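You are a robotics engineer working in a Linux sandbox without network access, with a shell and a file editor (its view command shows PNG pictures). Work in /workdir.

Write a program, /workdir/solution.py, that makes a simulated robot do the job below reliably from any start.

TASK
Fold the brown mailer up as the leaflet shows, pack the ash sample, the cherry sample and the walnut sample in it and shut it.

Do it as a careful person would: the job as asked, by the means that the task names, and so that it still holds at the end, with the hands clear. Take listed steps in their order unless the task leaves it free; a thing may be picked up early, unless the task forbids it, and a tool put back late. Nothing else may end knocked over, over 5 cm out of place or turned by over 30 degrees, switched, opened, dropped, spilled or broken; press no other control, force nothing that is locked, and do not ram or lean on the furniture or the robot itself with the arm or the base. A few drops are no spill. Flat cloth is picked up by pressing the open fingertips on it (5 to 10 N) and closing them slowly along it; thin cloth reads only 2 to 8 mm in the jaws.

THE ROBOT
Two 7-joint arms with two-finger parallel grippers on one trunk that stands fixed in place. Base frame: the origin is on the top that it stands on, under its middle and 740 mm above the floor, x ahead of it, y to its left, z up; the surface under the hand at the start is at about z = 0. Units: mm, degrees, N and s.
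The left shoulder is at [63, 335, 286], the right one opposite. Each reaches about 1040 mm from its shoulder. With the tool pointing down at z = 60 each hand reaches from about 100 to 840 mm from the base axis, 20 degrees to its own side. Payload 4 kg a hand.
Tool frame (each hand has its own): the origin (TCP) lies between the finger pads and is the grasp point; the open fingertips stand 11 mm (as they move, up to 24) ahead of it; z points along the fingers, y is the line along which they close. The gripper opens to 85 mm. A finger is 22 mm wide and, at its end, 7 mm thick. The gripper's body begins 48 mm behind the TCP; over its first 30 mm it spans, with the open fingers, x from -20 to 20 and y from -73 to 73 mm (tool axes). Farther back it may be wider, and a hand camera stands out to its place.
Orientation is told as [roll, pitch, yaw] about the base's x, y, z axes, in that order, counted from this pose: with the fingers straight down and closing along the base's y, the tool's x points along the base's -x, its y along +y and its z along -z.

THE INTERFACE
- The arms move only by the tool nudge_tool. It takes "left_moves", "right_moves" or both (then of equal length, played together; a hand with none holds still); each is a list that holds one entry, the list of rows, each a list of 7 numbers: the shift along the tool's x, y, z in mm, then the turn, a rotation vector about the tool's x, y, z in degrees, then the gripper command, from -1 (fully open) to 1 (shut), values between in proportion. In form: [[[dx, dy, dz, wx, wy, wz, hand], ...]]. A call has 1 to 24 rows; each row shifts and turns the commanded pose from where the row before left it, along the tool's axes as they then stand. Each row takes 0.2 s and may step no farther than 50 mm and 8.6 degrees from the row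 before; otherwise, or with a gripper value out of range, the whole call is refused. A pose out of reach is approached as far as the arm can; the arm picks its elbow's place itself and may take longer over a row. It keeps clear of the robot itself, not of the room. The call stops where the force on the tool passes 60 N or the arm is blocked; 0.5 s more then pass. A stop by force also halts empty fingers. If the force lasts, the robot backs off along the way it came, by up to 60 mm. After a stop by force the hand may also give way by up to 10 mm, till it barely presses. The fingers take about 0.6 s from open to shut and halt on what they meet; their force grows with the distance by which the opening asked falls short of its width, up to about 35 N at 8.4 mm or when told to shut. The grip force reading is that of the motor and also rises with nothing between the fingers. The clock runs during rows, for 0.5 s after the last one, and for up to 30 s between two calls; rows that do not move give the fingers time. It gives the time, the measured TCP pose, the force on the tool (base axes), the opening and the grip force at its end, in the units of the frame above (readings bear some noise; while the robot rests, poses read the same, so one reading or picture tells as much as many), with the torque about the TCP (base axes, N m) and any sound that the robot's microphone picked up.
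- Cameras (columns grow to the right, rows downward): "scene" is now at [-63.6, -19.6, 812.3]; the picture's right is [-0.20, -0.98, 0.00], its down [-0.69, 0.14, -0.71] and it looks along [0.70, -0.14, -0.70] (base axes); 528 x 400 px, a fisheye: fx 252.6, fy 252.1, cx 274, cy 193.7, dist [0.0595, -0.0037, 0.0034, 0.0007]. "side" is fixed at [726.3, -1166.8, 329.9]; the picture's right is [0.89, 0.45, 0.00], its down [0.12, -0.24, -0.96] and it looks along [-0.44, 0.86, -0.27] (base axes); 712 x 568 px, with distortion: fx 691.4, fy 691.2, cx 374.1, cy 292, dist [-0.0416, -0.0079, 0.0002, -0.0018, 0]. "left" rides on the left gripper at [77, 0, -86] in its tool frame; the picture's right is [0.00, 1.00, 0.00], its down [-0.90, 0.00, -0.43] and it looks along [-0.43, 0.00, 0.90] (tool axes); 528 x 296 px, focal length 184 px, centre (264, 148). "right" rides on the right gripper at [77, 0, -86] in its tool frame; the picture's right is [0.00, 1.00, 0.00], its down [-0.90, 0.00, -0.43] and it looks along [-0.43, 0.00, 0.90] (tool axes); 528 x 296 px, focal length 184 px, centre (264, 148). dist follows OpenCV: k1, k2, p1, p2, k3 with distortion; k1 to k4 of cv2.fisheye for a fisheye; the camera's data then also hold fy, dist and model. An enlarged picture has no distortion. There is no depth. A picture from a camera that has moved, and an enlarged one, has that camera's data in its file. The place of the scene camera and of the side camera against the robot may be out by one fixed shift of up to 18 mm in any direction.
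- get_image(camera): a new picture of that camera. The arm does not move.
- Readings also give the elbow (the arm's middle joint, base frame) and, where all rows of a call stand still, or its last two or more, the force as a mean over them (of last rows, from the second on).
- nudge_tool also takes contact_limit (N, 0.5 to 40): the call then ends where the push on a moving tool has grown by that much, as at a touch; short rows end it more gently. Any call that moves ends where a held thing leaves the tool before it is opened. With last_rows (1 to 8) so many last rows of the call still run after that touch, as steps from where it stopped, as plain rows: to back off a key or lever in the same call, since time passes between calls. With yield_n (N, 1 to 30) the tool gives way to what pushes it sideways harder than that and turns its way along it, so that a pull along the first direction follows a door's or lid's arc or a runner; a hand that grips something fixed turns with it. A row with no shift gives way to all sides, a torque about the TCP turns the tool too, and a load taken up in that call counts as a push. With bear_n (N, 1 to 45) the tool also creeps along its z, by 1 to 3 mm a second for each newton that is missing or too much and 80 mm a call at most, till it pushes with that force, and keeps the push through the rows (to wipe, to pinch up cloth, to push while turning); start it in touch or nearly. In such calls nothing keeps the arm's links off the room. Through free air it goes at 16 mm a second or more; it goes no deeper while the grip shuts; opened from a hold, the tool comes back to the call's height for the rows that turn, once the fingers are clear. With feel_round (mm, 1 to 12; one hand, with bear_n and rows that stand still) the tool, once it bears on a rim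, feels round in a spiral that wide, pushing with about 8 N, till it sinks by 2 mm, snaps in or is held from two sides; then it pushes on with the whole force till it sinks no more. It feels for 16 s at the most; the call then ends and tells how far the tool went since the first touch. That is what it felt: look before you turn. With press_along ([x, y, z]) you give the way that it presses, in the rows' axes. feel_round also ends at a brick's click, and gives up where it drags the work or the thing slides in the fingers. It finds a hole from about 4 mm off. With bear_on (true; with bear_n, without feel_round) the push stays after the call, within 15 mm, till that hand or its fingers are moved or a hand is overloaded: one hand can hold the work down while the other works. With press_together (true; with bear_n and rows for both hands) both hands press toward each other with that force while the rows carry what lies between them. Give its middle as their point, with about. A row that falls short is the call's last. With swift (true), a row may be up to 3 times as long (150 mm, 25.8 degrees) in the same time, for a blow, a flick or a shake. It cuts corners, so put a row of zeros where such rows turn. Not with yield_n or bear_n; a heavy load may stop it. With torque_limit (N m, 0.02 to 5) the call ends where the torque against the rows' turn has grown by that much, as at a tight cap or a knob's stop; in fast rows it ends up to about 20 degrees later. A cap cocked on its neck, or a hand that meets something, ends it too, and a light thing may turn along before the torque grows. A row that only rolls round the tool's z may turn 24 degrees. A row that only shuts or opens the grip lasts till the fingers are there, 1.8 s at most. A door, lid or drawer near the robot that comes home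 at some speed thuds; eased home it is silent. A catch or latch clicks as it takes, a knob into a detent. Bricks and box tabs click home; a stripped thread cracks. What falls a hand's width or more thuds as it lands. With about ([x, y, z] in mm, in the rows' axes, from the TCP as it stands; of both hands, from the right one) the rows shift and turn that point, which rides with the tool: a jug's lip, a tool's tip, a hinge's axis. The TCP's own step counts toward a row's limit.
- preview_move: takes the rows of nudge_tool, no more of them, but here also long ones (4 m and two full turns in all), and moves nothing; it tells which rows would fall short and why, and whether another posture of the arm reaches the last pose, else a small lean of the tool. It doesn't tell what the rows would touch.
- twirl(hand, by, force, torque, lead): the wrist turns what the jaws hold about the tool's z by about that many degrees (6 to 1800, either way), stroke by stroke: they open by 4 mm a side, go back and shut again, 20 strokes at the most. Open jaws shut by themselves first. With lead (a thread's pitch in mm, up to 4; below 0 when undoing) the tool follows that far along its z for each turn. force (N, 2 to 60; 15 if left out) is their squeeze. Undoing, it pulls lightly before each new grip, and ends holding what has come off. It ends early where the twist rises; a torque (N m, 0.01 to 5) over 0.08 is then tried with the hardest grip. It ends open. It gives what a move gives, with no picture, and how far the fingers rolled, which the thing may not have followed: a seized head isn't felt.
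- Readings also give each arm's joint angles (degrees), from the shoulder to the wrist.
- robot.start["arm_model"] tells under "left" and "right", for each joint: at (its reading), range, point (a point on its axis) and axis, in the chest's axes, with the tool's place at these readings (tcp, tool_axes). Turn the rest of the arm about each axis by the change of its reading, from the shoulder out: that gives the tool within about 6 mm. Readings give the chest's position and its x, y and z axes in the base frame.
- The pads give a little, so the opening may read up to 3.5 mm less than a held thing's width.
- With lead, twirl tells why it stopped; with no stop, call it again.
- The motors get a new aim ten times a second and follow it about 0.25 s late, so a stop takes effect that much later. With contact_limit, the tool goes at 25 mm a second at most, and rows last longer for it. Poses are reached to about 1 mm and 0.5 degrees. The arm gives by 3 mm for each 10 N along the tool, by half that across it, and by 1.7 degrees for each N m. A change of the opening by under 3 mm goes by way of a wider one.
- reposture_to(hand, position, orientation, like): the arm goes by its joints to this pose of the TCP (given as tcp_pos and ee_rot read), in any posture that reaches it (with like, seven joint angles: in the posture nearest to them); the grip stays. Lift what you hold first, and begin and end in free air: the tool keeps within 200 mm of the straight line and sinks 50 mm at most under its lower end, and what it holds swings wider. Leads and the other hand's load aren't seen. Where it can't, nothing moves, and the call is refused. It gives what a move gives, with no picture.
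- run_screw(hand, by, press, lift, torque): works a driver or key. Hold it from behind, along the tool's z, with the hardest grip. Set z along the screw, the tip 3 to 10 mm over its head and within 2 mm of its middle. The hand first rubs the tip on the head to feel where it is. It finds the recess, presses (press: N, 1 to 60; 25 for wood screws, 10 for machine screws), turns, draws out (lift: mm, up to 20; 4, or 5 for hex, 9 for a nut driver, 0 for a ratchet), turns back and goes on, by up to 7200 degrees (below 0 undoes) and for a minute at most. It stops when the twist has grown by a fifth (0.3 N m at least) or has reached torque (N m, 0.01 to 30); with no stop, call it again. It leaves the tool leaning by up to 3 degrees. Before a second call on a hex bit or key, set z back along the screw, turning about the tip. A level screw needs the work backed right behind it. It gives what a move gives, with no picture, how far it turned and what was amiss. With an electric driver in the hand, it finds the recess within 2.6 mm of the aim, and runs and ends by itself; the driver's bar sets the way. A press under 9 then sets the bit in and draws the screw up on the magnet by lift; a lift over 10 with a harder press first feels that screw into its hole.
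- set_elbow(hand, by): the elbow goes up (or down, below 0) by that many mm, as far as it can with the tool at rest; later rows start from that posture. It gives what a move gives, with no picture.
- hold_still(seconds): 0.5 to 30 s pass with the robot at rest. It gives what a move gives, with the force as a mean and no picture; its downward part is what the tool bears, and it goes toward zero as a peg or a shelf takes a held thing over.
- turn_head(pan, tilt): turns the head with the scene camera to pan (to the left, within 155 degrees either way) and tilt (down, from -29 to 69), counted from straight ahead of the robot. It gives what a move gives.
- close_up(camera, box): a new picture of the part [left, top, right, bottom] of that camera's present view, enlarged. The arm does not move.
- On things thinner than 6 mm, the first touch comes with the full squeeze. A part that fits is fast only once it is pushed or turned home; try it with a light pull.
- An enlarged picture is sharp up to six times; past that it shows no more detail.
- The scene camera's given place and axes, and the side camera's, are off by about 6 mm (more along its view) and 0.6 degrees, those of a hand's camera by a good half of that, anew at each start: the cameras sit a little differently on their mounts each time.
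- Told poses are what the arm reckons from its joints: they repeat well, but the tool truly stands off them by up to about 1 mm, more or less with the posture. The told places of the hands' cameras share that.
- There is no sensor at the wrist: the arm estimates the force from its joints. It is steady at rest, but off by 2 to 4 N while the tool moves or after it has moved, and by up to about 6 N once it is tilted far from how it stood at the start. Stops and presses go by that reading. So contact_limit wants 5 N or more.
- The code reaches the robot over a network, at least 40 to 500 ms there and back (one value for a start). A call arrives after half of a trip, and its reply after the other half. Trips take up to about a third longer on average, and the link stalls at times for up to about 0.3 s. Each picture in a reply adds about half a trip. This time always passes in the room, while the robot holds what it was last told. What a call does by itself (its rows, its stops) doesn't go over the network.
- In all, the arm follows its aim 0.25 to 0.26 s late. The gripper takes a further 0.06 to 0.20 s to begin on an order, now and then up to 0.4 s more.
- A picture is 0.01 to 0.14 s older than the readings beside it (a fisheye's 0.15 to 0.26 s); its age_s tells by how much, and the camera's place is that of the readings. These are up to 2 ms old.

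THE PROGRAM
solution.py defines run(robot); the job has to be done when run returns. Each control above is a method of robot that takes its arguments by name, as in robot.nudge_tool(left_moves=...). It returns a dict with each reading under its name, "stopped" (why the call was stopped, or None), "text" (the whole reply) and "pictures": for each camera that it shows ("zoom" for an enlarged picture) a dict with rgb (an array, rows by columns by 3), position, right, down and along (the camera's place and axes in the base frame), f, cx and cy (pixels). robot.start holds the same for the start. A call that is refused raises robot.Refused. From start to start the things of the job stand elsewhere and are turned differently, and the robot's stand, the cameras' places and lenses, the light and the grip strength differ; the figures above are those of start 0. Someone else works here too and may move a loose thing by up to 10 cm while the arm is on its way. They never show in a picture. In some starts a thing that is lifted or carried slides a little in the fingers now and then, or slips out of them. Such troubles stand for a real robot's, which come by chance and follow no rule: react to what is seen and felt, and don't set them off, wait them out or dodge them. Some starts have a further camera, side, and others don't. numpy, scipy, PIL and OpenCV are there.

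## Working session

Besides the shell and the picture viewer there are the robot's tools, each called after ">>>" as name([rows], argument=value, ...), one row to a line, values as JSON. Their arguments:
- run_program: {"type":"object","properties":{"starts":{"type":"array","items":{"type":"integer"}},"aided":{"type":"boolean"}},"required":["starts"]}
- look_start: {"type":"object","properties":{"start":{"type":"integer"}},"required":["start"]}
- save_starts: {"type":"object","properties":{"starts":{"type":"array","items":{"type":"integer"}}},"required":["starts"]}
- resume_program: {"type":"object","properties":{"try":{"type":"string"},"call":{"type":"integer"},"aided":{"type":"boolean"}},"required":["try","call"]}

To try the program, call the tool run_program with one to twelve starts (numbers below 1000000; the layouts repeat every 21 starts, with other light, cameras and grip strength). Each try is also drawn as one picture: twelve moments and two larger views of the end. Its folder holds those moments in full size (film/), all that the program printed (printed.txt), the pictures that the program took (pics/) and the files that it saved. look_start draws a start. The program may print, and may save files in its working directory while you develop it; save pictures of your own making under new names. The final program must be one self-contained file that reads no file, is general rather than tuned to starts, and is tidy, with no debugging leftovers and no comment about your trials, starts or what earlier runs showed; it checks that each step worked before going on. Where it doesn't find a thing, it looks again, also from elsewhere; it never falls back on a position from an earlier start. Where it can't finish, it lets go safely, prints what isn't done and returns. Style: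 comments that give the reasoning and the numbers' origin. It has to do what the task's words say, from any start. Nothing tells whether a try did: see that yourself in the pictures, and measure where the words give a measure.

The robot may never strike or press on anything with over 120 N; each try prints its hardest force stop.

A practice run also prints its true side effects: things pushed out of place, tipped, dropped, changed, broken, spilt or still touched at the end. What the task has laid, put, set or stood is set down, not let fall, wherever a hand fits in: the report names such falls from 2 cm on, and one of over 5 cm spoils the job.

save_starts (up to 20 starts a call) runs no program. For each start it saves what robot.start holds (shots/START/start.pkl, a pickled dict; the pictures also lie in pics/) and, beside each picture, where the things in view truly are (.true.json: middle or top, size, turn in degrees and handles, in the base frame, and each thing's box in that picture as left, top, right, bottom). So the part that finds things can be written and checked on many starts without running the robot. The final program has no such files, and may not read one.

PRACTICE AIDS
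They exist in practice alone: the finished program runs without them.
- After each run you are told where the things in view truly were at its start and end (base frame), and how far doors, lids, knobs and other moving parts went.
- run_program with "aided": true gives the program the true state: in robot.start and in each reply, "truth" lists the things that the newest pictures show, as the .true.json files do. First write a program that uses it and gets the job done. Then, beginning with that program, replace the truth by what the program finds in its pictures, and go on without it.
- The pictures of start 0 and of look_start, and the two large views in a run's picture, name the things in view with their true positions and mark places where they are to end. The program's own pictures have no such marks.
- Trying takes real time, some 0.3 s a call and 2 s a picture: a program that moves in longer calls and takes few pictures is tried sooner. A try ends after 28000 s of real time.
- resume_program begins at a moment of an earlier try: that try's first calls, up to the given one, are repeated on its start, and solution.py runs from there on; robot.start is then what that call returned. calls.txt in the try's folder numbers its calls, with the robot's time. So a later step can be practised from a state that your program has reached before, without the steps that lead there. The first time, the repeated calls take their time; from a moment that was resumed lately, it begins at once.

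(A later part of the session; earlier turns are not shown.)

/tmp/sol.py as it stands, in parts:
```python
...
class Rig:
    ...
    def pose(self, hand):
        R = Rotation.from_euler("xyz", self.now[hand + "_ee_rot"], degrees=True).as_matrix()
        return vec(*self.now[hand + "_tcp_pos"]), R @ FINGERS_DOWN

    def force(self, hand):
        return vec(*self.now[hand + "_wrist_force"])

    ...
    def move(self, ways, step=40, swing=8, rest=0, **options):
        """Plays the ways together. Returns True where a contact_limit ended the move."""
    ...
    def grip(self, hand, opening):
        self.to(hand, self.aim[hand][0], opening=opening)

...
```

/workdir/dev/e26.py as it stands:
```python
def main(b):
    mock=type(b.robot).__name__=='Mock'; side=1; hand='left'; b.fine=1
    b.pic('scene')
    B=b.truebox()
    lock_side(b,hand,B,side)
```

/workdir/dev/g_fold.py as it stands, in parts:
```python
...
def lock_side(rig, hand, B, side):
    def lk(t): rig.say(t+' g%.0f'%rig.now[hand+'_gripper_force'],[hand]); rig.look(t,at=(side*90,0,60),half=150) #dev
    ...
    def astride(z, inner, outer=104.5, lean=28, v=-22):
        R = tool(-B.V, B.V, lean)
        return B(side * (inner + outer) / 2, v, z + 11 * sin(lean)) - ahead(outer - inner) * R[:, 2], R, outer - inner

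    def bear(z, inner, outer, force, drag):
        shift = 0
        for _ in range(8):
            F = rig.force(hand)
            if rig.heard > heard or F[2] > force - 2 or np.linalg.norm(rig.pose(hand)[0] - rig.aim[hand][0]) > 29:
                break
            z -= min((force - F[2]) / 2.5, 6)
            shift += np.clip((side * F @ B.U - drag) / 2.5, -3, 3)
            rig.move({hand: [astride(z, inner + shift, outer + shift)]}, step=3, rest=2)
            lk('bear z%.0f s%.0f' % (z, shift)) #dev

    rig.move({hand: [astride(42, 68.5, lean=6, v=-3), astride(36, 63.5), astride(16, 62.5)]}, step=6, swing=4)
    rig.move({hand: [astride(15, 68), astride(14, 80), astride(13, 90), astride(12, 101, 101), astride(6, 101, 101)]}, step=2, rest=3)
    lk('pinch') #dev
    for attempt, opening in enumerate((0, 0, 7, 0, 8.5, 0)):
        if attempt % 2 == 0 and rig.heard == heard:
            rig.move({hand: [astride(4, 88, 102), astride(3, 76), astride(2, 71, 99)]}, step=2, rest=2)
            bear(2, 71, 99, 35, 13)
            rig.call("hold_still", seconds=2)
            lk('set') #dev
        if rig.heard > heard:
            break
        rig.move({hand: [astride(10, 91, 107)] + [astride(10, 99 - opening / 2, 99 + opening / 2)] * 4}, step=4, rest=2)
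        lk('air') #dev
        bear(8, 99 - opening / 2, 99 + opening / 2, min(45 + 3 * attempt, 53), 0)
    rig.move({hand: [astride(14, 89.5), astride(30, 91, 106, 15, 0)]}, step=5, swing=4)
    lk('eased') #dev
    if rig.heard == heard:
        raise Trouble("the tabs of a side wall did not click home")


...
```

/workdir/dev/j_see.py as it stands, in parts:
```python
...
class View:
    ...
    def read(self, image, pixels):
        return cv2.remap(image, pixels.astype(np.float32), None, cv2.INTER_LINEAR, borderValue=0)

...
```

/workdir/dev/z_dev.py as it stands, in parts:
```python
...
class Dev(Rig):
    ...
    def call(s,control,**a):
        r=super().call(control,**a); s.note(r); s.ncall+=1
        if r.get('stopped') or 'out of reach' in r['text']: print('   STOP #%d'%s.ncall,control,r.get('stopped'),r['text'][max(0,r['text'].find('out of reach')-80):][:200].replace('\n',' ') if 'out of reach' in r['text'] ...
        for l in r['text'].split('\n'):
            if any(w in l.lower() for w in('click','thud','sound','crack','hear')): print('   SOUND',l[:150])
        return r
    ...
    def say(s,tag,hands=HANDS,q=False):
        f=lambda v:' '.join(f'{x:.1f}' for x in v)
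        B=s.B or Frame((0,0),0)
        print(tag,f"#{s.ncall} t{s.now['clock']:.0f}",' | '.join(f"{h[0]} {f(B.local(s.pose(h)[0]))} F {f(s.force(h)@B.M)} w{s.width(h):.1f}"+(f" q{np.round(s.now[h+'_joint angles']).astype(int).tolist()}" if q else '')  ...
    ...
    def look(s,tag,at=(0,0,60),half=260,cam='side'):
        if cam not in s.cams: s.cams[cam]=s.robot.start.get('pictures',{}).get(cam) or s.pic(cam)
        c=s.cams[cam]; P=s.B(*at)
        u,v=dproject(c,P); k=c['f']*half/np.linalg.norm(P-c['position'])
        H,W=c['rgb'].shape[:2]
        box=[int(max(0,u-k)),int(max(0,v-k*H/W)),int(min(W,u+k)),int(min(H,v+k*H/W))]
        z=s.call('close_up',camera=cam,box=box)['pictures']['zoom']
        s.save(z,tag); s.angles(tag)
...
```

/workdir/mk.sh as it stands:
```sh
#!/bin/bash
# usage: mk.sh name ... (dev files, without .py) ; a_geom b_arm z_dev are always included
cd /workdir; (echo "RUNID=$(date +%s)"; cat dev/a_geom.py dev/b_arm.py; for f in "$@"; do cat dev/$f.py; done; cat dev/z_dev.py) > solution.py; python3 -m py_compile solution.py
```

>>> resume_program(try="051_start10", call=228, aided=true)

```text
start 10: the program ran to its end; ended at 495 s after 32 calls; force stops 0; side effects: sample box is still touched; sample box right inner is still touched; picture: runs/056_start10/film.png
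truly, at the start (base frame, mm): brown mailer middle [309.0, -400.0, 2.0], turned 30.0 degrees; ash sample middle [408.0, -641.0, 8.0], turned 80.0 degrees; brown mailer inside top [307.0, -396.0, 3.0], turned 30.0 degrees; cherry sample middle [602.0, -519.0, 8.0], turned 71.0 degrees; walnut sample middle [487.0, -564.0, 8.0], turned 112.0 degrees; leaflet middle [579.0, -108.0, 133.0], turned -49.0 degrees; brown mailer front wall middle [356.0, -483.0, 2.0], turned to 0.0 degrees (shut 90.0, open 0.0); brown mailer right front ear middle [466.0, -419.0, 2.0], turned to -0.0 degrees (shut 90.0, open 0.0); brown mailer right outer wall middle [429.0, -332.0, 2.0], turned to 0.0 degrees (shut 90.0, open 0.0); brown mailer right wall top middle [462.0, -313.0, 2.0], turned to 0.0 degrees (shut 90.0, open 0.0); brown mailer left front ear middle [244.0, -545.0, 2.0], turned to -0.0 degrees (shut 90.0, open 0.0); brown mailer right inner wall middle [494.0, -294.0, 2.0], turned to 0.0 degrees (shut 90.0, open 0.0); brown mailer back wall middle [261.0, -316.0, 2.0], turned to -0.0 degrees (shut 90.0, open 0.0); brown mailer right back ear middle [373.0, -254.0, 2.0], turned to 0.0 degrees (shut 90.0, open 0.0); brown mailer left outer wall middle [189.0, -468.0, 2.0], turned to -0.0 degrees (shut 90.0, open 0.0); brown mailer left wall top middle [156.0, -486.0, 2.0], turned to -0.0 degrees (shut 90.0, open 0.0)
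truly, at the end (base frame, mm): brown mailer middle [412.0, -383.0, 2.0], turned 120.0 degrees; ash sample middle [432.0, -657.0, 8.0], turned -135.0 degrees; brown mailer inside top [409.0, -385.0, 3.0], turned 120.0 degrees; cherry sample middle [608.0, -524.0, 8.0], turned -135.0 degrees; walnut sample middle [530.0, -601.0, 8.0], turned 135.0 degrees; brown mailer right inner wall middle [364.0, -298.0, 38.0], turned to 105.9 degrees (shut 90.0, open 0.0); brown mailer right outer wall middle [361.0, -293.0, 36.0], turned to 89.8 degrees (shut 90.0, open 0.0); brown mailer right wall top middle [363.0, -296.0, 72.0], turned to 74.2 degrees (shut 90.0, open 0.0); brown mailer right back ear middle [331.0, -314.0, 37.0], turned to 89.6 degrees (shut 90.0, open 0.0); brown mailer left inner wall middle [460.0, -466.0, 37.0], turned to 94.6 degrees (shut 90.0, open 0.0); brown mailer right front ear middle [395.0, -277.0, 37.0], turned to 89.6 degrees (shut 90.0, open 0.0); brown mailer left outer wall middle [464.0, -473.0, 36.0], turned to 89.6 degrees (shut 90.0, open 0.0); brown mailer left front ear middle [494.0, -451.0, 37.0], turned to 89.5 degrees (shut 90.0, open 0.0); brown mailer left back ear middle [430.0, -488.0, 37.0], turned to 89.5 degrees (shut 90.0, open 0.0); brown mailer left wall top middle [462.0, -470.0, 71.0], turned to 84.8 degrees (shut 90.0, open 0.0); brown mailer front wall middle [469.0, -351.0, 36.0], turned to 84.7 degrees (shut 90.0, open 0.0)
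truly, parts that move: brown mailer front wall turns from 90 (shut) to 0 (open) degrees: 0 at the start, -0.3 to 143.3 on the way, 84.7 at the end; brown mailer right front ear turns from 90 (shut) to 0 (open) degrees: -0 at the start, -19 to 154 on the way, 89.6 at the end; brown mailer right outer wall turns from 90 (shut) to 0 (open) degrees: 0 at the start, 0 to 90.5 on the way, 89.8 at the end; brown mailer right wall top turns from 90 (shut) to 0 (open) degrees: 0 at the start, -0.1 to 80.5 on the way, 74.2 at the end; brown mailer left front ear turns from 90 (shut) to 0 (open) degrees: -0 at the start, -19 to 153.9 on the way, 89.5 at the end; brown mailer right inner wall turns from 90 (shut) to 0 (open) degrees: 0 at the start, -0.1 to 132.1 on the way, 105.9 at the end; brown mailer back wall turns from 90 (shut) to 0 (open) degrees: -0 at the start, -0 to 151.6 on the way, 84.2 at the end; brown mailer right back ear turns from 90 (shut) to 0 (open) degrees: 0 at the start, -46.7 to 153.2 on the way, 89.6 at the end
```

```bash
cd /workdir; cat runs/056*/log.txt | sed -E 's/(L[a-z]+|fro|bac|lid|tuc|R(fro|bac)ear)=[-0-9.?]+ //g' | cut -c1-150
```

```text
pinch g23 #3 t460 l 99.1 -9.9 38.1 F -7.2 1.4 9.5 w9.2
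  > pinch Rtop=58.9 Rinn=120.7 Rout=90.4 | box 0 0 2 yaw 0 tilt 0
bear z-3 s3 g3 #7 t465 l 88.0 -8.1 35.7 F 10.2 -1.2 23.6 w29.9
  > bear z-3 s3 Rtop=70.6 Rinn=102.5 Rout=90.5 | box -2 0 2 yaw 0 tilt 0
bear z-8 s2 g4 #9 t467 l 87.5 -7.8 35.7 F 20.6 -2.2 31.6 w30.3
  > bear z-8 s2 Rtop=70.7 Rinn=102.5 Rout=90.5 | box -2 0 2 yaw 0 tilt 0
bear z-9 s5 g4 #11 t469 l 87.6 -7.8 35.6 F 8.3 -1.1 28.5 w30.3
  > bear z-9 s5 Rtop=70.7 Rinn=102.3 Rout=90.5 | box -2 0 2 yaw 0 tilt 0
bear z-12 s3 g4 #13 t471 l 87.2 -7.6 35.5 F 19.4 -1.9 34.6 w30.3
  > bear z-12 s3 Rtop=70.8 Rinn=102.3 Rout=90.5 | box -2 0 2 yaw 0 tilt 0
set g4 #15 t474 l 86.8 -7.8 35.2 F 18.4 -2.0 33.4 w30.3
  > set Rtop=70.9 Rinn=102.1 Rout=90.5 | box -3 1 2 yaw 0 tilt 0
air g23 #17 t478 l 97.4 -9.3 37.3 F -9.5 1.4 5.2 w9.2
  > air Rtop=68.6 Rinn=111.4 Rout=90.0 | box -2 0 2 yaw 0 tilt 0
bear z2 s-3 g23 #19 t481 l 97.2 -9.3 37.2 F 6.3 1.4 18.7 w9.2
  > bear z2 s-3 Rtop=68.7 Rinn=111.3 Rout=90.3 | box -2 0 2 yaw 0 tilt 0
bear z-4 s-0 g23 #21 t483 l 97.3 -9.2 37.1 F 1.5 1.0 24.5 w9.2
  > bear z-4 s-0 Rtop=69.0 Rinn=111.0 Rout=90.0 | box -2 0 2 yaw 0 tilt 0
bear z-10 s0 g24 #23 t485 l 97.3 -9.2 37.0 F 4.2 2.0 31.6 w9.2
  > bear z-10 s0 Rtop=69.9 Rinn=110.1 Rout=90.0 | box -2 0 2 yaw 0 tilt 0
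bear z-15 s2 g23 #25 t487 l 97.3 -9.1 36.7 F 2.9 1.5 37.1 w9.5
  > bear z-15 s2 Rtop=71.8 Rinn=108.3 Rout=89.9 | box -2 0 2 yaw 0 tilt 0
bear z-19 s3 g23 #27 t489 l 97.6 -9.4 35.9 F 1.4 2.5 40.6 w9.5
  > bear z-19 s3 Rtop=76.3 Rinn=103.9 Rout=89.8 | box -2 0 2 yaw 0 tilt 0
   SOUND heard: click, click
bear z-20 s4 g23 #29 t491 l 97.7 -9.2 35.6 F 3.0 2.1 41.7 w9.5
  > bear z-20 s4 Rtop=80.5 Rinn=99.8 Rout=89.7 | box -2 0 2 yaw 0 tilt 0
eased g1 #31 t495 l 100.4 5.3 52.5 F -0.3 -1.9 0.8 w15.3
  > eased Rtop=74.2 Rinn=105.9 Rout=89.8 | box -2 1 2 yaw 1 tilt 0
```

```bash
cd /workdir && python3 - <<'E'
s=open('dev/g_fold.py').read()
s=s.replace('''    def bear(z, inner, outer, force, drag):
        shift = 0
        for _ in range(8):
            F = rig.force(hand)
            if rig.heard > heard or F[2] > force - 2 or np.linalg.norm(rig.pose(hand)[0] - rig.aim[hand][0]) > 29:
                break
''','''    def bear(z, shift, inner, outer, force, drag):
        before = rig.heard
        for _ in range(8):
            F = rig.force(hand)
            if rig.heard > before or F[2] > force - 2 or np.linalg.norm(rig.pose(hand)[0] - rig.aim[hand][0]) > 30:
                break
''').replace('''            shift += np.clip((side * F @ B.U - drag) / 2.5, -3, 3)
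''','''            shift += np.clip((side * F @ B.U - drag) / 4, -3, 3)
''').replace('''            lk('bear z%.0f s%.0f' % (z, shift)) #dev
''','''            lk('bear z%.0f s%.0f' % (z, shift)) #dev
        return z, shift
''').replace("bear(2, 71, 99, 35, 13)","z, shift = bear(2, 0, 71, 99, 35, 13)").replace("bear(8, 99 - opening","z, shift = bear(8, 0, 99 - opening")
s=s.replace('''    rig.move({hand: [astride(14, 89.5), astride(30, 91, 106, 15, 0)]}, step=5, swing=4)
''','''    rig.move({hand: [astride(z, 90 + shift, 106 + shift)]}, rest=4)
    lk('opened') #dev
    bear(z, shift, 90, 106, 46, 4)
    rig.call("hold_still", seconds=6)
    lk('seated') #dev
    rig.move({hand: [astride(14, 89.5), astride(30, 91, 106, 15, 0)]}, step=5, swing=4)
''')
open('dev/g_fold.py','w').write(s)
E
cat >> dev/e26.py <<'E'
    b.grip(hand,0); b.call('hold_still',seconds=3); b.say('pinch'); b.look('pinch',at=(90,0,60),half=150)
    b.grip(hand,34); b.call('hold_still',seconds=10); b.say('open'); b.look('open',at=(90,0,60),half=150)
E
./mk.sh c_blank h_model d_steer f_prim g_fold e26
```

```text
(no output)
```

>>> resume_program(try="051_start10", call=228, aided=true)

```text
start 10: the program ran to its end; ended at 526 s after 46 calls; force stops 0; side effects: sample box is still touched; picture: runs/057_start10/film.png
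truly, at the start (base frame, mm): brown mailer middle [309.0, -400.0, 2.0], turned 30.0 degrees; ash sample middle [408.0, -641.0, 8.0], turned 80.0 degrees; brown mailer inside top [307.0, -396.0, 3.0], turned 30.0 degrees; cherry sample middle [602.0, -519.0, 8.0], turned 71.0 degrees; walnut sample middle [487.0, -564.0, 8.0], turned 112.0 degrees; leaflet middle [579.0, -108.0, 133.0], turned -49.0 degrees; brown mailer front wall middle [356.0, -483.0, 2.0], turned to 0.0 degrees (shut 90.0, open 0.0); brown mailer right front ear middle [466.0, -419.0, 2.0], turned to -0.0 degrees (shut 90.0, open 0.0); brown mailer right outer wall middle [429.0, -332.0, 2.0], turned to 0.0 degrees (shut 90.0, open 0.0); brown mailer right wall top middle [462.0, -313.0, 2.0], turned to 0.0 degrees (shut 90.0, open 0.0); brown mailer left front ear middle [244.0, -545.0, 2.0], turned to -0.0 degrees (shut 90.0, open 0.0); brown mailer right inner wall middle [494.0, -294.0, 2.0], turned to 0.0 degrees (shut 90.0, open 0.0); brown mailer back wall middle [261.0, -316.0, 2.0], turned to -0.0 degrees (shut 90.0, open 0.0); brown mailer right back ear middle [373.0, -254.0, 2.0], turned to 0.0 degrees (shut 90.0, open 0.0); brown mailer left outer wall middle [189.0, -468.0, 2.0], turned to -0.0 degrees (shut 90.0, open 0.0); brown mailer left wall top middle [156.0, -486.0, 2.0], turned to -0.0 degrees (shut 90.0, open 0.0)
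truly, at the end (base frame, mm): brown mailer middle [412.0, -382.0, 2.0], turned 120.0 degrees; ash sample middle [432.0, -657.0, 8.0], turned -135.0 degrees; brown mailer inside top [408.0, -384.0, 3.0], turned 120.0 degrees; cherry sample middle [608.0, -524.0, 8.0], turned -135.0 degrees; walnut sample middle [530.0, -601.0, 8.0], turned 135.0 degrees; brown mailer right inner wall middle [363.0, -299.0, 37.0], turned to 94.8 degrees (shut 90.0, open 0.0); brown mailer right outer wall middle [360.0, -293.0, 36.0], turned to 89.6 degrees (shut 90.0, open 0.0); brown mailer right wall top middle [361.0, -296.0, 71.0], turned to 84.6 degrees (shut 90.0, open 0.0); brown mailer right front ear middle [394.0, -277.0, 37.0], turned to 89.5 degrees (shut 90.0, open 0.0); brown mailer left inner wall middle [460.0, -466.0, 37.0], turned to 94.6 degrees (shut 90.0, open 0.0); brown mailer left outer wall middle [464.0, -472.0, 36.0], turned to 89.6 degrees (shut 90.0, open 0.0); brown mailer left front ear middle [494.0, -450.0, 37.0], turned to 89.5 degrees (shut 90.0, open 0.0); brown mailer left back ear middle [430.0, -487.0, 37.0], turned to 89.5 degrees (shut 90.0, open 0.0); brown mailer left wall top middle [462.0, -469.0, 71.0], turned to 84.8 degrees (shut 90.0, open 0.0); brown mailer front wall middle [468.0, -350.0, 36.0], turned to 84.8 degrees (shut 90.0, open 0.0); brown mailer back wall middle [356.0, -415.0, 36.0], turned to 84.8 degrees (shut 90.0, open 0.0)
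truly, parts that move: brown mailer front wall turns from 90 (shut) to 0 (open) degrees: 0 at the start, 0 to 84.8 on the way, 84.8 at the end; brown mailer right front ear turns from 90 (shut) to 0 (open) degrees: -0 at the start, -0 to 92 on the way, 89.5 at the end; brown mailer right outer wall turns from 90 (shut) to 0 (open) degrees: 0 at the start, 0 to 90.5 on the way, 89.6 at the end; brown mailer right wall top turns from 90 (shut) to 0 (open) degrees: 0 at the start, 0 to 91.5 on the way, 84.6 at the end; brown mailer left front ear turns from 90 (shut) to 0 (open) degrees: -0 at the start, -0 to 89.5 on the way, 89.5 at the end; brown mailer right inner wall turns from 90 (shut) to 0 (open) degrees: 0 at the start, 0 to 132.1 on the way, 94.8 at the end; brown mailer back wall turns from 90 (shut) to 0 (open) degrees: -0 at the start, -0 to 84.8 on the way, 84.8 at the end; brown mailer right back ear turns from 90 (shut) to 0 (open) degrees: 0 at the start, 0 to 0 on the way, 0 at the end
```

```bash
cd /workdir; cat runs/057*/log.txt | sed -E 's/(L[a-z]+|fro|bac|lid|tuc|R(fro|bac)ear)=[-0-9.?]+ //g' | cut -c1-150
```

```text
pinch g23 #3 t460 l 99.1 -9.9 38.1 F -7.2 1.4 9.5 w9.2
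  > pinch Rtop=58.9 Rinn=120.7 Rout=90.4 | box 0 0 2 yaw 0 tilt 0
bear z-4 s2 g5 #7 t465 l 87.9 -8.3 35.8 F 15.4 -2.0 25.5 w29.9
  > bear z-4 s2 Rtop=70.5 Rinn=102.8 Rout=90.5 | box -2 0 2 yaw 0 tilt 0
bear z-7 s3 g4 #9 t467 l 87.7 -8.2 35.7 F 13.8 -1.5 29.1 w30.3
  > bear z-7 s3 Rtop=70.5 Rinn=102.7 Rout=90.5 | box -2 0 2 yaw 0 tilt 0
bear z-10 s3 g5 #11 t469 l 87.3 -8.1 35.6 F 15.9 -1.8 32.0 w30.3
  > bear z-10 s3 Rtop=70.6 Rinn=102.6 Rout=90.5 | box -2 0 2 yaw 0 tilt 0
bear z-11 s3 g5 #13 t471 l 87.3 -8.1 35.5 F 12.4 -1.5 31.4 w30.3
  > bear z-11 s3 Rtop=70.7 Rinn=102.5 Rout=90.5 | box -2 0 2 yaw 0 tilt 0
bear z-12 s3 g4 #15 t472 l 87.3 -8.0 35.5 F 14.4 -1.7 34.1 w29.9
  > bear z-12 s3 Rtop=70.7 Rinn=102.4 Rout=90.5 | box -2 0 2 yaw 0 tilt 0
set g4 #17 t476 l 87.1 -7.9 35.4 F 14.2 -1.8 33.7 w29.9
  > set Rtop=70.8 Rinn=102.3 Rout=90.5 | box -3 1 2 yaw 0 tilt 0
air g22 #19 t480 l 97.1 -9.5 37.1 F -7.0 2.0 5.7 w9.2
  > air Rtop=69.0 Rinn=111.0 Rout=90.0 | box -2 0 2 yaw 0 tilt 0
bear z2 s-2 g23 #21 t482 l 97.1 -9.5 37.1 F 2.5 1.4 17.7 w9.2
  > bear z2 s-2 Rtop=68.9 Rinn=111.1 Rout=90.1 | box -2 0 2 yaw 0 tilt 0
bear z-4 s-1 g23 #23 t484 l 97.0 -9.5 37.0 F 5.1 2.0 25.4 w9.2
  > bear z-4 s-1 Rtop=69.0 Rinn=111.0 Rout=90.2 | box -2 0 2 yaw 0 tilt 0
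bear z-10 s0 g23 #25 t486 l 97.1 -9.5 36.9 F 4.8 1.4 32.0 w9.2
  > bear z-10 s0 Rtop=70.1 Rinn=109.9 Rout=90.0 | box -2 0 2 yaw 0 tilt 0
bear z-15 s1 g23 #27 t488 l 97.1 -9.5 36.4 F 4.0 2.5 37.7 w9.2
  > bear z-15 s1 Rtop=72.2 Rinn=107.9 Rout=89.9 | box -2 0 2 yaw 0 tilt 0
bear z-18 s2 g23 #29 t490 l 97.3 -9.5 36.0 F 1.3 2.3 39.9 w9.2
  > bear z-18 s2 Rtop=77.7 Rinn=102.6 Rout=89.7 | box -2 0 2 yaw 0 tilt 0
   SOUND heard: click, click
bear z-20 s3 g23 #31 t492 l 97.3 -9.6 35.6 F 3.7 2.1 42.1 w9.5
  > bear z-20 s3 Rtop=80.6 Rinn=99.8 Rout=89.7 | box -2 0 2 yaw 0 tilt 0
opened g0 #33 t494 l 94.7 -8.2 33.2 F 6.3 0.0 37.8 w16.3
  > opened Rtop=91.4 Rinn=88.6 Rout=90.4 | box -2 0 2 yaw 0 tilt 0
bear z-23 s3 g0 #35 t496 l 94.3 -8.0 33.0 F 6.8 -0.7 41.5 w16.3
  > bear z-23 s3 Rtop=91.4 Rinn=88.5 Rout=90.4 | box -2 0 2 yaw 0 tilt 0
seated g0 #37 t504 l 94.1 -7.9 32.9 F 6.9 -0.7 41.2 w16.3
  > seated Rtop=91.5 Rinn=88.5 Rout=90.4 | box -2 0 2 yaw 1 tilt 0
eased g2 #39 t507 l 100.6 4.6 50.4 F -4.2 -1.4 -1.7 w16.0
  > eased Rtop=85.9 Rinn=94.4 Rout=89.6 | box -2 1 2 yaw 1 tilt 0
pinch #42 t513 l 98.4 4.9 50.8 F -9.3 -1.8 1.0 w9.5 | r -56.3 -0.8 26.1 F 1.6 3.1 31.0 w0.0
  > pinch Rtop=85.8 Rinn=94.6 Rout=89.6 | box -1 0 2 yaw 1 tilt 0
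open #45 t526 l 98.4 4.8 51.1 F 0.3 0.4 -0.3 w34.3 | r -56.4 -1.0 26.4 F 1.5 2.6 30.9 w0.0
  > open Rtop=84.6 Rinn=94.8 Rout=89.6 | box -1 0 2 yaw 1 tilt 0
```

```bash
cd /workdir && python3 - <<'E'
s=open('dev/g_fold.py').read()
s=s.replace("F[2] > force - 2 or","F[2] > force - 2.5 or").replace("bear(2, 0, 71, 99, 35, 13)","bear(2, 0, 71, 99, 33, 12)")
open('dev/g_fold.py','w').write(s)
E
cat dev/pre.py; ls runs/051_start9/*.pkl | xargs -n1 basename | tr '\n' ' '; grep "  >" runs/051_start9/log.txt | cut -c1-200; ls dev/*.py /workdir/*.py | tr '\n' ' '
```

```text
import sys,runpy,itertools,time,numpy as np
sys.path.insert(0,'/workdir/dev'); import coll
G=runpy.run_path('/workdir/solution.py'); coll.load(G); globals().update({k:v for k,v in G.items() if k[0]!='_' and k!='print'})
def margin(hand,p,R): return max(spare(joints(hand,p,R,0,f)) for f in(0,1))
v01_first.pkl v02_second.pkl v03_third.pkl v04_samples.pkl v05_sample_ash.pkl v06_sample_ash.pkl v07_sample_walnut.pkl v08_sample_walnut.pkl v09_parked.pkl v10_stroke.pkl v11_stroke.pkl v12_stroke.pkl v13_stroke.pkl v14_stroke.pkl v15_station.pkl v16_front.pkl v17_back.pkl v18_held.pkl v19_ear.pkl v20_ears.pkl v21_rolled.pkl v22_locked.pkl v23_station2.pkl v24_held2.pkl v25_ear.pkl v26_ears.pkl v27_rolled.pkl v28_locked.pkl v29_open.pkl v30_sample_ash.pkl v31_over.pkl v32_packed.pkl v33_sample_cherry.pkl v34_over.pkl v35_packed.pkl v36_sample_walnut.pkl v37_over.pkl v38_packed.pkl v39_taken.pkl v40_slid.pkl v41_started.pkl v42_wing.pkl v43_loose.pkl v44_taken2.pkl v45_wingstation.pkl v46_started2.pkl v47_wing2.pkl v48_station3.pkl v49_before.pkl v50_anchored.pkl v51_tuck.pkl v52_end.pkl   > first  | box 0 0 2 yaw 0 tilt 0
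  > second  | box 0 0 2 yaw 0 tilt 0
  > third  | box 0 0 2 yaw 0 tilt 0
  > parked  | box 0 0 2 yaw 0 tilt 0
  > stroke  | box 7 -8 2 yaw 4 tilt 0
  > stroke  | box 28 -9 2 yaw 22 tilt 0
  > stroke  | box 9 -4 2 yaw 12 tilt 0
  > stroke  | box 6 -1 2 yaw 6 tilt 0
  > stroke  | box 1 -1 2 yaw 1 tilt 0
  > station  | box 0 0 2 yaw 0 tilt 0
  > front Rfroear=-7 fro=85 Lfroear=-7 | box -0 2 2 yaw 0 tilt 0
  > back Rbacear=-52? Rfroear=-7 bac=83 lid=-38 tuc=25 fro=85 Lbacear=-27 Lfroear=-7 | box -4 -0 2 yaw 0 tilt 0
  > held Rbacear=-27 Rfroear=-7 bac=82 lid=-38 tuc=25? fro=85 Lbacear=-27 Lfroear=-7? | box 2 1 2 yaw 1 tilt 0
  > ear Rbacear=-27 Rfroear=-7 bac=79 lid=-38? tuc=25? fro=85 Lbacear=89 Lfroear=-7 | box -1 0 2 yaw 0 tilt 0
  > ears Rbacear=-26 Rfroear=-7 bac=79 lid=-38? tuc=25? fro=78 Lbacear=89 Lfroear=90 | box -0 1 2 yaw 0 tilt 0
  > rolled Rbacear=-26 Rfroear=-7 bac=79 lid=-38? tuc=25? fro=78 Lbacear=90 Linn=127 Ltop=11 Lout=90 Lfroear=90 | box -1 0 2 yaw 0 tilt 0
  > locked Rbacear=-26? Rfroear=-7 bac=84 lid=-38? tuc=25? fro=84 Lbacear=90 Linn=96 Ltop=84 Lout=90 Lfroear=90 | box 2 1 2 yaw 0 tilt 0
  > station2 Rbacear=-26? Rfroear=-7? bac=84 lid=-39 tuc=25 fro=84 Lbacear=90 Linn=96 Ltop=83 Lout=90 Lfroear=90 | box 1 -0 2 yaw 0 tilt 0
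  > held2 Rbacear=-26 Rfroear=-7? bac=84 lid=-39? tuc=25? fro=84 Lbacear=90 Linn=96 Ltop=83 Lout=90 Lfroear=90 | box 0 0 2 yaw 0 tilt 0
  > ear Rbacear=90 Rfroear=-7? bac=84 lid=-39? tuc=25? fro=84 Lbacear=90 Linn=96 Ltop=83 Lout=90 Lfroear=90 | box -1 0 2 yaw 0 tilt 0
  > ears Rbacear=90? Rfroear=90? bac=84 lid=-39 tuc=25? fro=84 Lbacear=90 Linn=96 Ltop=83 Lout=90 Lfroear=90 | box -0 -1 2 yaw 0 tilt 0
  > rolled Rinn=130 Rtop=9 Rbacear=89 Rout=88 Rfroear=89 bac=84? lid=-39? tuc=25? fro=84 Lbacear=90 Linn=96 Ltop=83 Lout=90 Lfroear=90 | box -3 -1 2 yaw 0 tilt 0
  > locked Rinn=98 Rtop=82 Rbacear=90 Rout=90 Rfroear=90 bac=84 lid=-39? tuc=25? fro=84? Lbacear=90 Linn=96 Ltop=83 Lout=90 Lfroear=90 | box -3 1 2 yaw 0 tilt 0
  > open Rinn=98 Rtop=81 Rbacear=90 Rout=90 Rfroear=90 bac=84? lid=-39? tuc=25? fro=84? Lbacear=90? Linn=96 Ltop=83 Lout=90 Lfroear=90 | box 0 1 2 yaw 0 tilt 0
  > over Rinn=98 Rtop=81 Rbacear=90 Rout=90 Rfroear=90 bac=84 lid=-39 tuc=25? fro=84 Lbacear=90? Linn=96 Ltop=83 Lout=90? Lfroear=90? | box 0 0 2 yaw 0 tilt 0
  > packed Rinn=98 Rtop=81 Rbacear=90? Rout=90 Rfroear=90 bac=84 lid=-39 tuc=25 fro=84 Lbacear=90? Linn=96 Ltop=83 Lout=90 Lfroear=90? | box 0 0 2 yaw 0 tilt 0
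  > over Rinn=98 Rtop=81 Rbacear=90? Rout=90? Rfroear=90? bac=84 lid=-39 tuc=25? fro=84 Lbacear=90 Linn=96 Ltop=83 Lout=90 Lfroear=90 | box 0 0 2 yaw 0 tilt 0
  > packed Rinn=98 Rtop=81 Rbacear=90? Rout=90 Rfroear=90 bac=84 lid=-39 tuc=25 fro=84 Lbacear=90? Linn=96 Ltop=83 Lout=90 Lfroear=90? | box 0 0 2 yaw 0 tilt 0
  > over Rinn=98 Rtop=81 Rbacear=90 Rout=90 Rfroear=90? bac=84 lid=-39 tuc=25? fro=84 Lbacear=90 Linn=96 Ltop=83 Lout=90 Lfroear=90? | box 0 0 2 yaw 0 tilt 0
  > packed Rinn=98 Rtop=81 Rbacear=90? Rout=90 Rfroear=90 bac=84 lid=-39 tuc=25 fro=84 Lbacear=90? Linn=96 Ltop=83 Lout=90 Lfroear=90? | box 0 0 2 yaw 0 tilt 0
  > taken Rinn=99 Rtop=81 Rbacear=90 Rout=90 Rfroear=90 bac=84 lid=-39 tuc=25? fro=84 Lbacear=90? Linn=96 Ltop=83? Lout=90? Lfroear=90 | box -1 0 2 yaw 0 tilt 0
  > slid Rinn=99 Rtop=81 Rbacear=90 Rout=90 Rfroear=90 bac=84 lid=-39 tuc=25? fro=84 Lbacear=90? Linn=96 Ltop=83? Lout=90? Lfroear=90? | box -0 -1 2 yaw 0 tilt 0
  > started Rinn=100 Rtop=81 Rbacear=90 Rout=90 Rfroear=90 bac=84 lid=-38 tuc=25 fro=84 Llidwin=51 Lbacear=90? Linn=96? Ltop=83? Lout=90? Lfroear=90? | box 0 0 2 yaw 0 tilt 0
  > wing Rinn=100 Rtop=80 Rbacear=90 Rout=90 Rfroear=90 bac=85 lid=-6 tuc=25? fro=84 Llidwin=91 Lbacear=90 Linn=96? Ltop=83? Lout=90? Lfroear=90? | box 0 0 2 yaw 0 tilt 0
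  > loose Rinn=100 Rtop=79 Rbacear=90? Rout=90 Rfroear=90 bac=85? lid=-6? tuc=25? fro=84? Llidwin=91 Lbacear=90 Linn=96 Ltop=83 Lout=90 Lfroear=90 | box 0 0 2 yaw 0 tilt 0
  > taken2 Rinn=100? Rtop=79 Rbacear=90? Rout=90? Rfroear=90? bac=85 lid=-6 tuc=25? fro=84 Llidwin=91 Lbacear=90 Linn=97 Ltop=83 Lout=90 Lfroear=90 | box 1 0 2 yaw 0 tilt 0
  > wingstation Rinn=100? Rtop=79? Rbacear=90? Rout=90? Rfroear=90? bac=85 lid=-7 tuc=25 fro=84 Llidwin=90 Lbacear=90 Linn=98 Ltop=83 Lout=90 Lfroear=90 | box 0 1 2 yaw 0 tilt 0
  > started2 Rinn=100? Rtop=79? Rbacear=90? Rout=90? Rlidwin=51 Rfroear=90? bac=85 lid=-15 tuc=25 fro=84 Llidwin=90 Lbacear=90 Linn=98 Ltop=83 Lout=90 Lfroear=90 | box 0 0 2 yaw 0 tilt 0
  > wing2 Rinn=100 Rtop=79? Rbacear=90? Rout=90? Rlidwin=87 Rfroear=90? bac=85 lid=-6 tuc=26? fro=84 Llidwin=90 Lbacear=90 Linn=98 Ltop=82 Lout=90 Lfroear=90 | box -0 -0 2 yaw 0 tilt 0
  > station3 Rinn=100? Rtop=79? Rbacear=90? Rout=90? Rlidwin=87 Rfroear=90? bac=85 lid=-6 tuc=26 fro=84 Llidwin=90 Lbacear=90 Linn=99 Ltop=81 Lout=90 Lfroear=90 | box 0 -1 2 yaw 0 tilt 0
  > before Rinn=100 Rtop=79 Rbacear=90 Rout=90 Rlidwin=87 Rfroear=90 bac=85? lid=-6 tuc=26 fro=84 Llidwin=90 Lbacear=90? Linn=99? Ltop=81? Lout=90? Lfroear=90? | box 0 0 2 yaw 0 tilt 0
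  > anchored Rinn=100 Rtop=79 Rbacear=91 Rout=90 Rlidwin=87 Rfroear=91 bac=85 lid=-6 tuc=26 fro=84 Llidwin=90 Lbacear=90? Linn=99? Ltop=81? Lout=90? Lfroear=90? | box -4 -2 2 yaw -1 tilt 0
  > tuck Rinn=100 Rtop=79 Rbacear=91 Rout=90 Rlidwin=87 Rfroear=91 bac=85 lid=-19 tuc=52 fro=84 Llidwin=90 Lbacear=90? Linn=99? Ltop=81? Lout=90? Lfroear=90? | box -1 -0 2 yaw 0 tilt 0
  > end Rinn=100 Rtop=79 Rbacear=90 Rout=90 Rlidwin=89 Rfroear=90 bac=85? lid=95 tuc=83 fro=84 Llidwin=90? Lbacear=90? Linn=99? Ltop=80 Lout=90? Lfroear=90? | box 0 0 2 yaw 0 tilt 0
/workdir/dry.py /workdir/sh.py /workdir/show_truth.py /workdir/solution.py dev/a_geom.py dev/b_arm.py dev/c_blank.py dev/coll.py dev/d_steer.py dev/e1.py dev/e10.py dev/e11.py dev/e12.py dev/e13.py dev/e14.py dev/e15.py dev/e16.py dev/e17.py dev/e18.py dev/e19.py dev/e2.py dev/e20.py dev/e21.py dev/e22.py dev/e24.py dev/e25.py dev/e26.py dev/e3.py dev/e4.py dev/e5.py dev/e6.py dev/e7.py dev/e8.py dev/e9.py dev/f_prim.py dev/g_fold.py dev/h_model.py dev/i_shut.py dev/j_see.py dev/k_job.py dev/kin0.py dev/lib0.py dev/ov.py dev/p1.py dev/p2.py dev/p3.py dev/p4.py dev/p5.py dev/p6.py dev/pre.py dev/prim0.py dev/util.py dev/y_stub.py dev/z_dev.py 
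```

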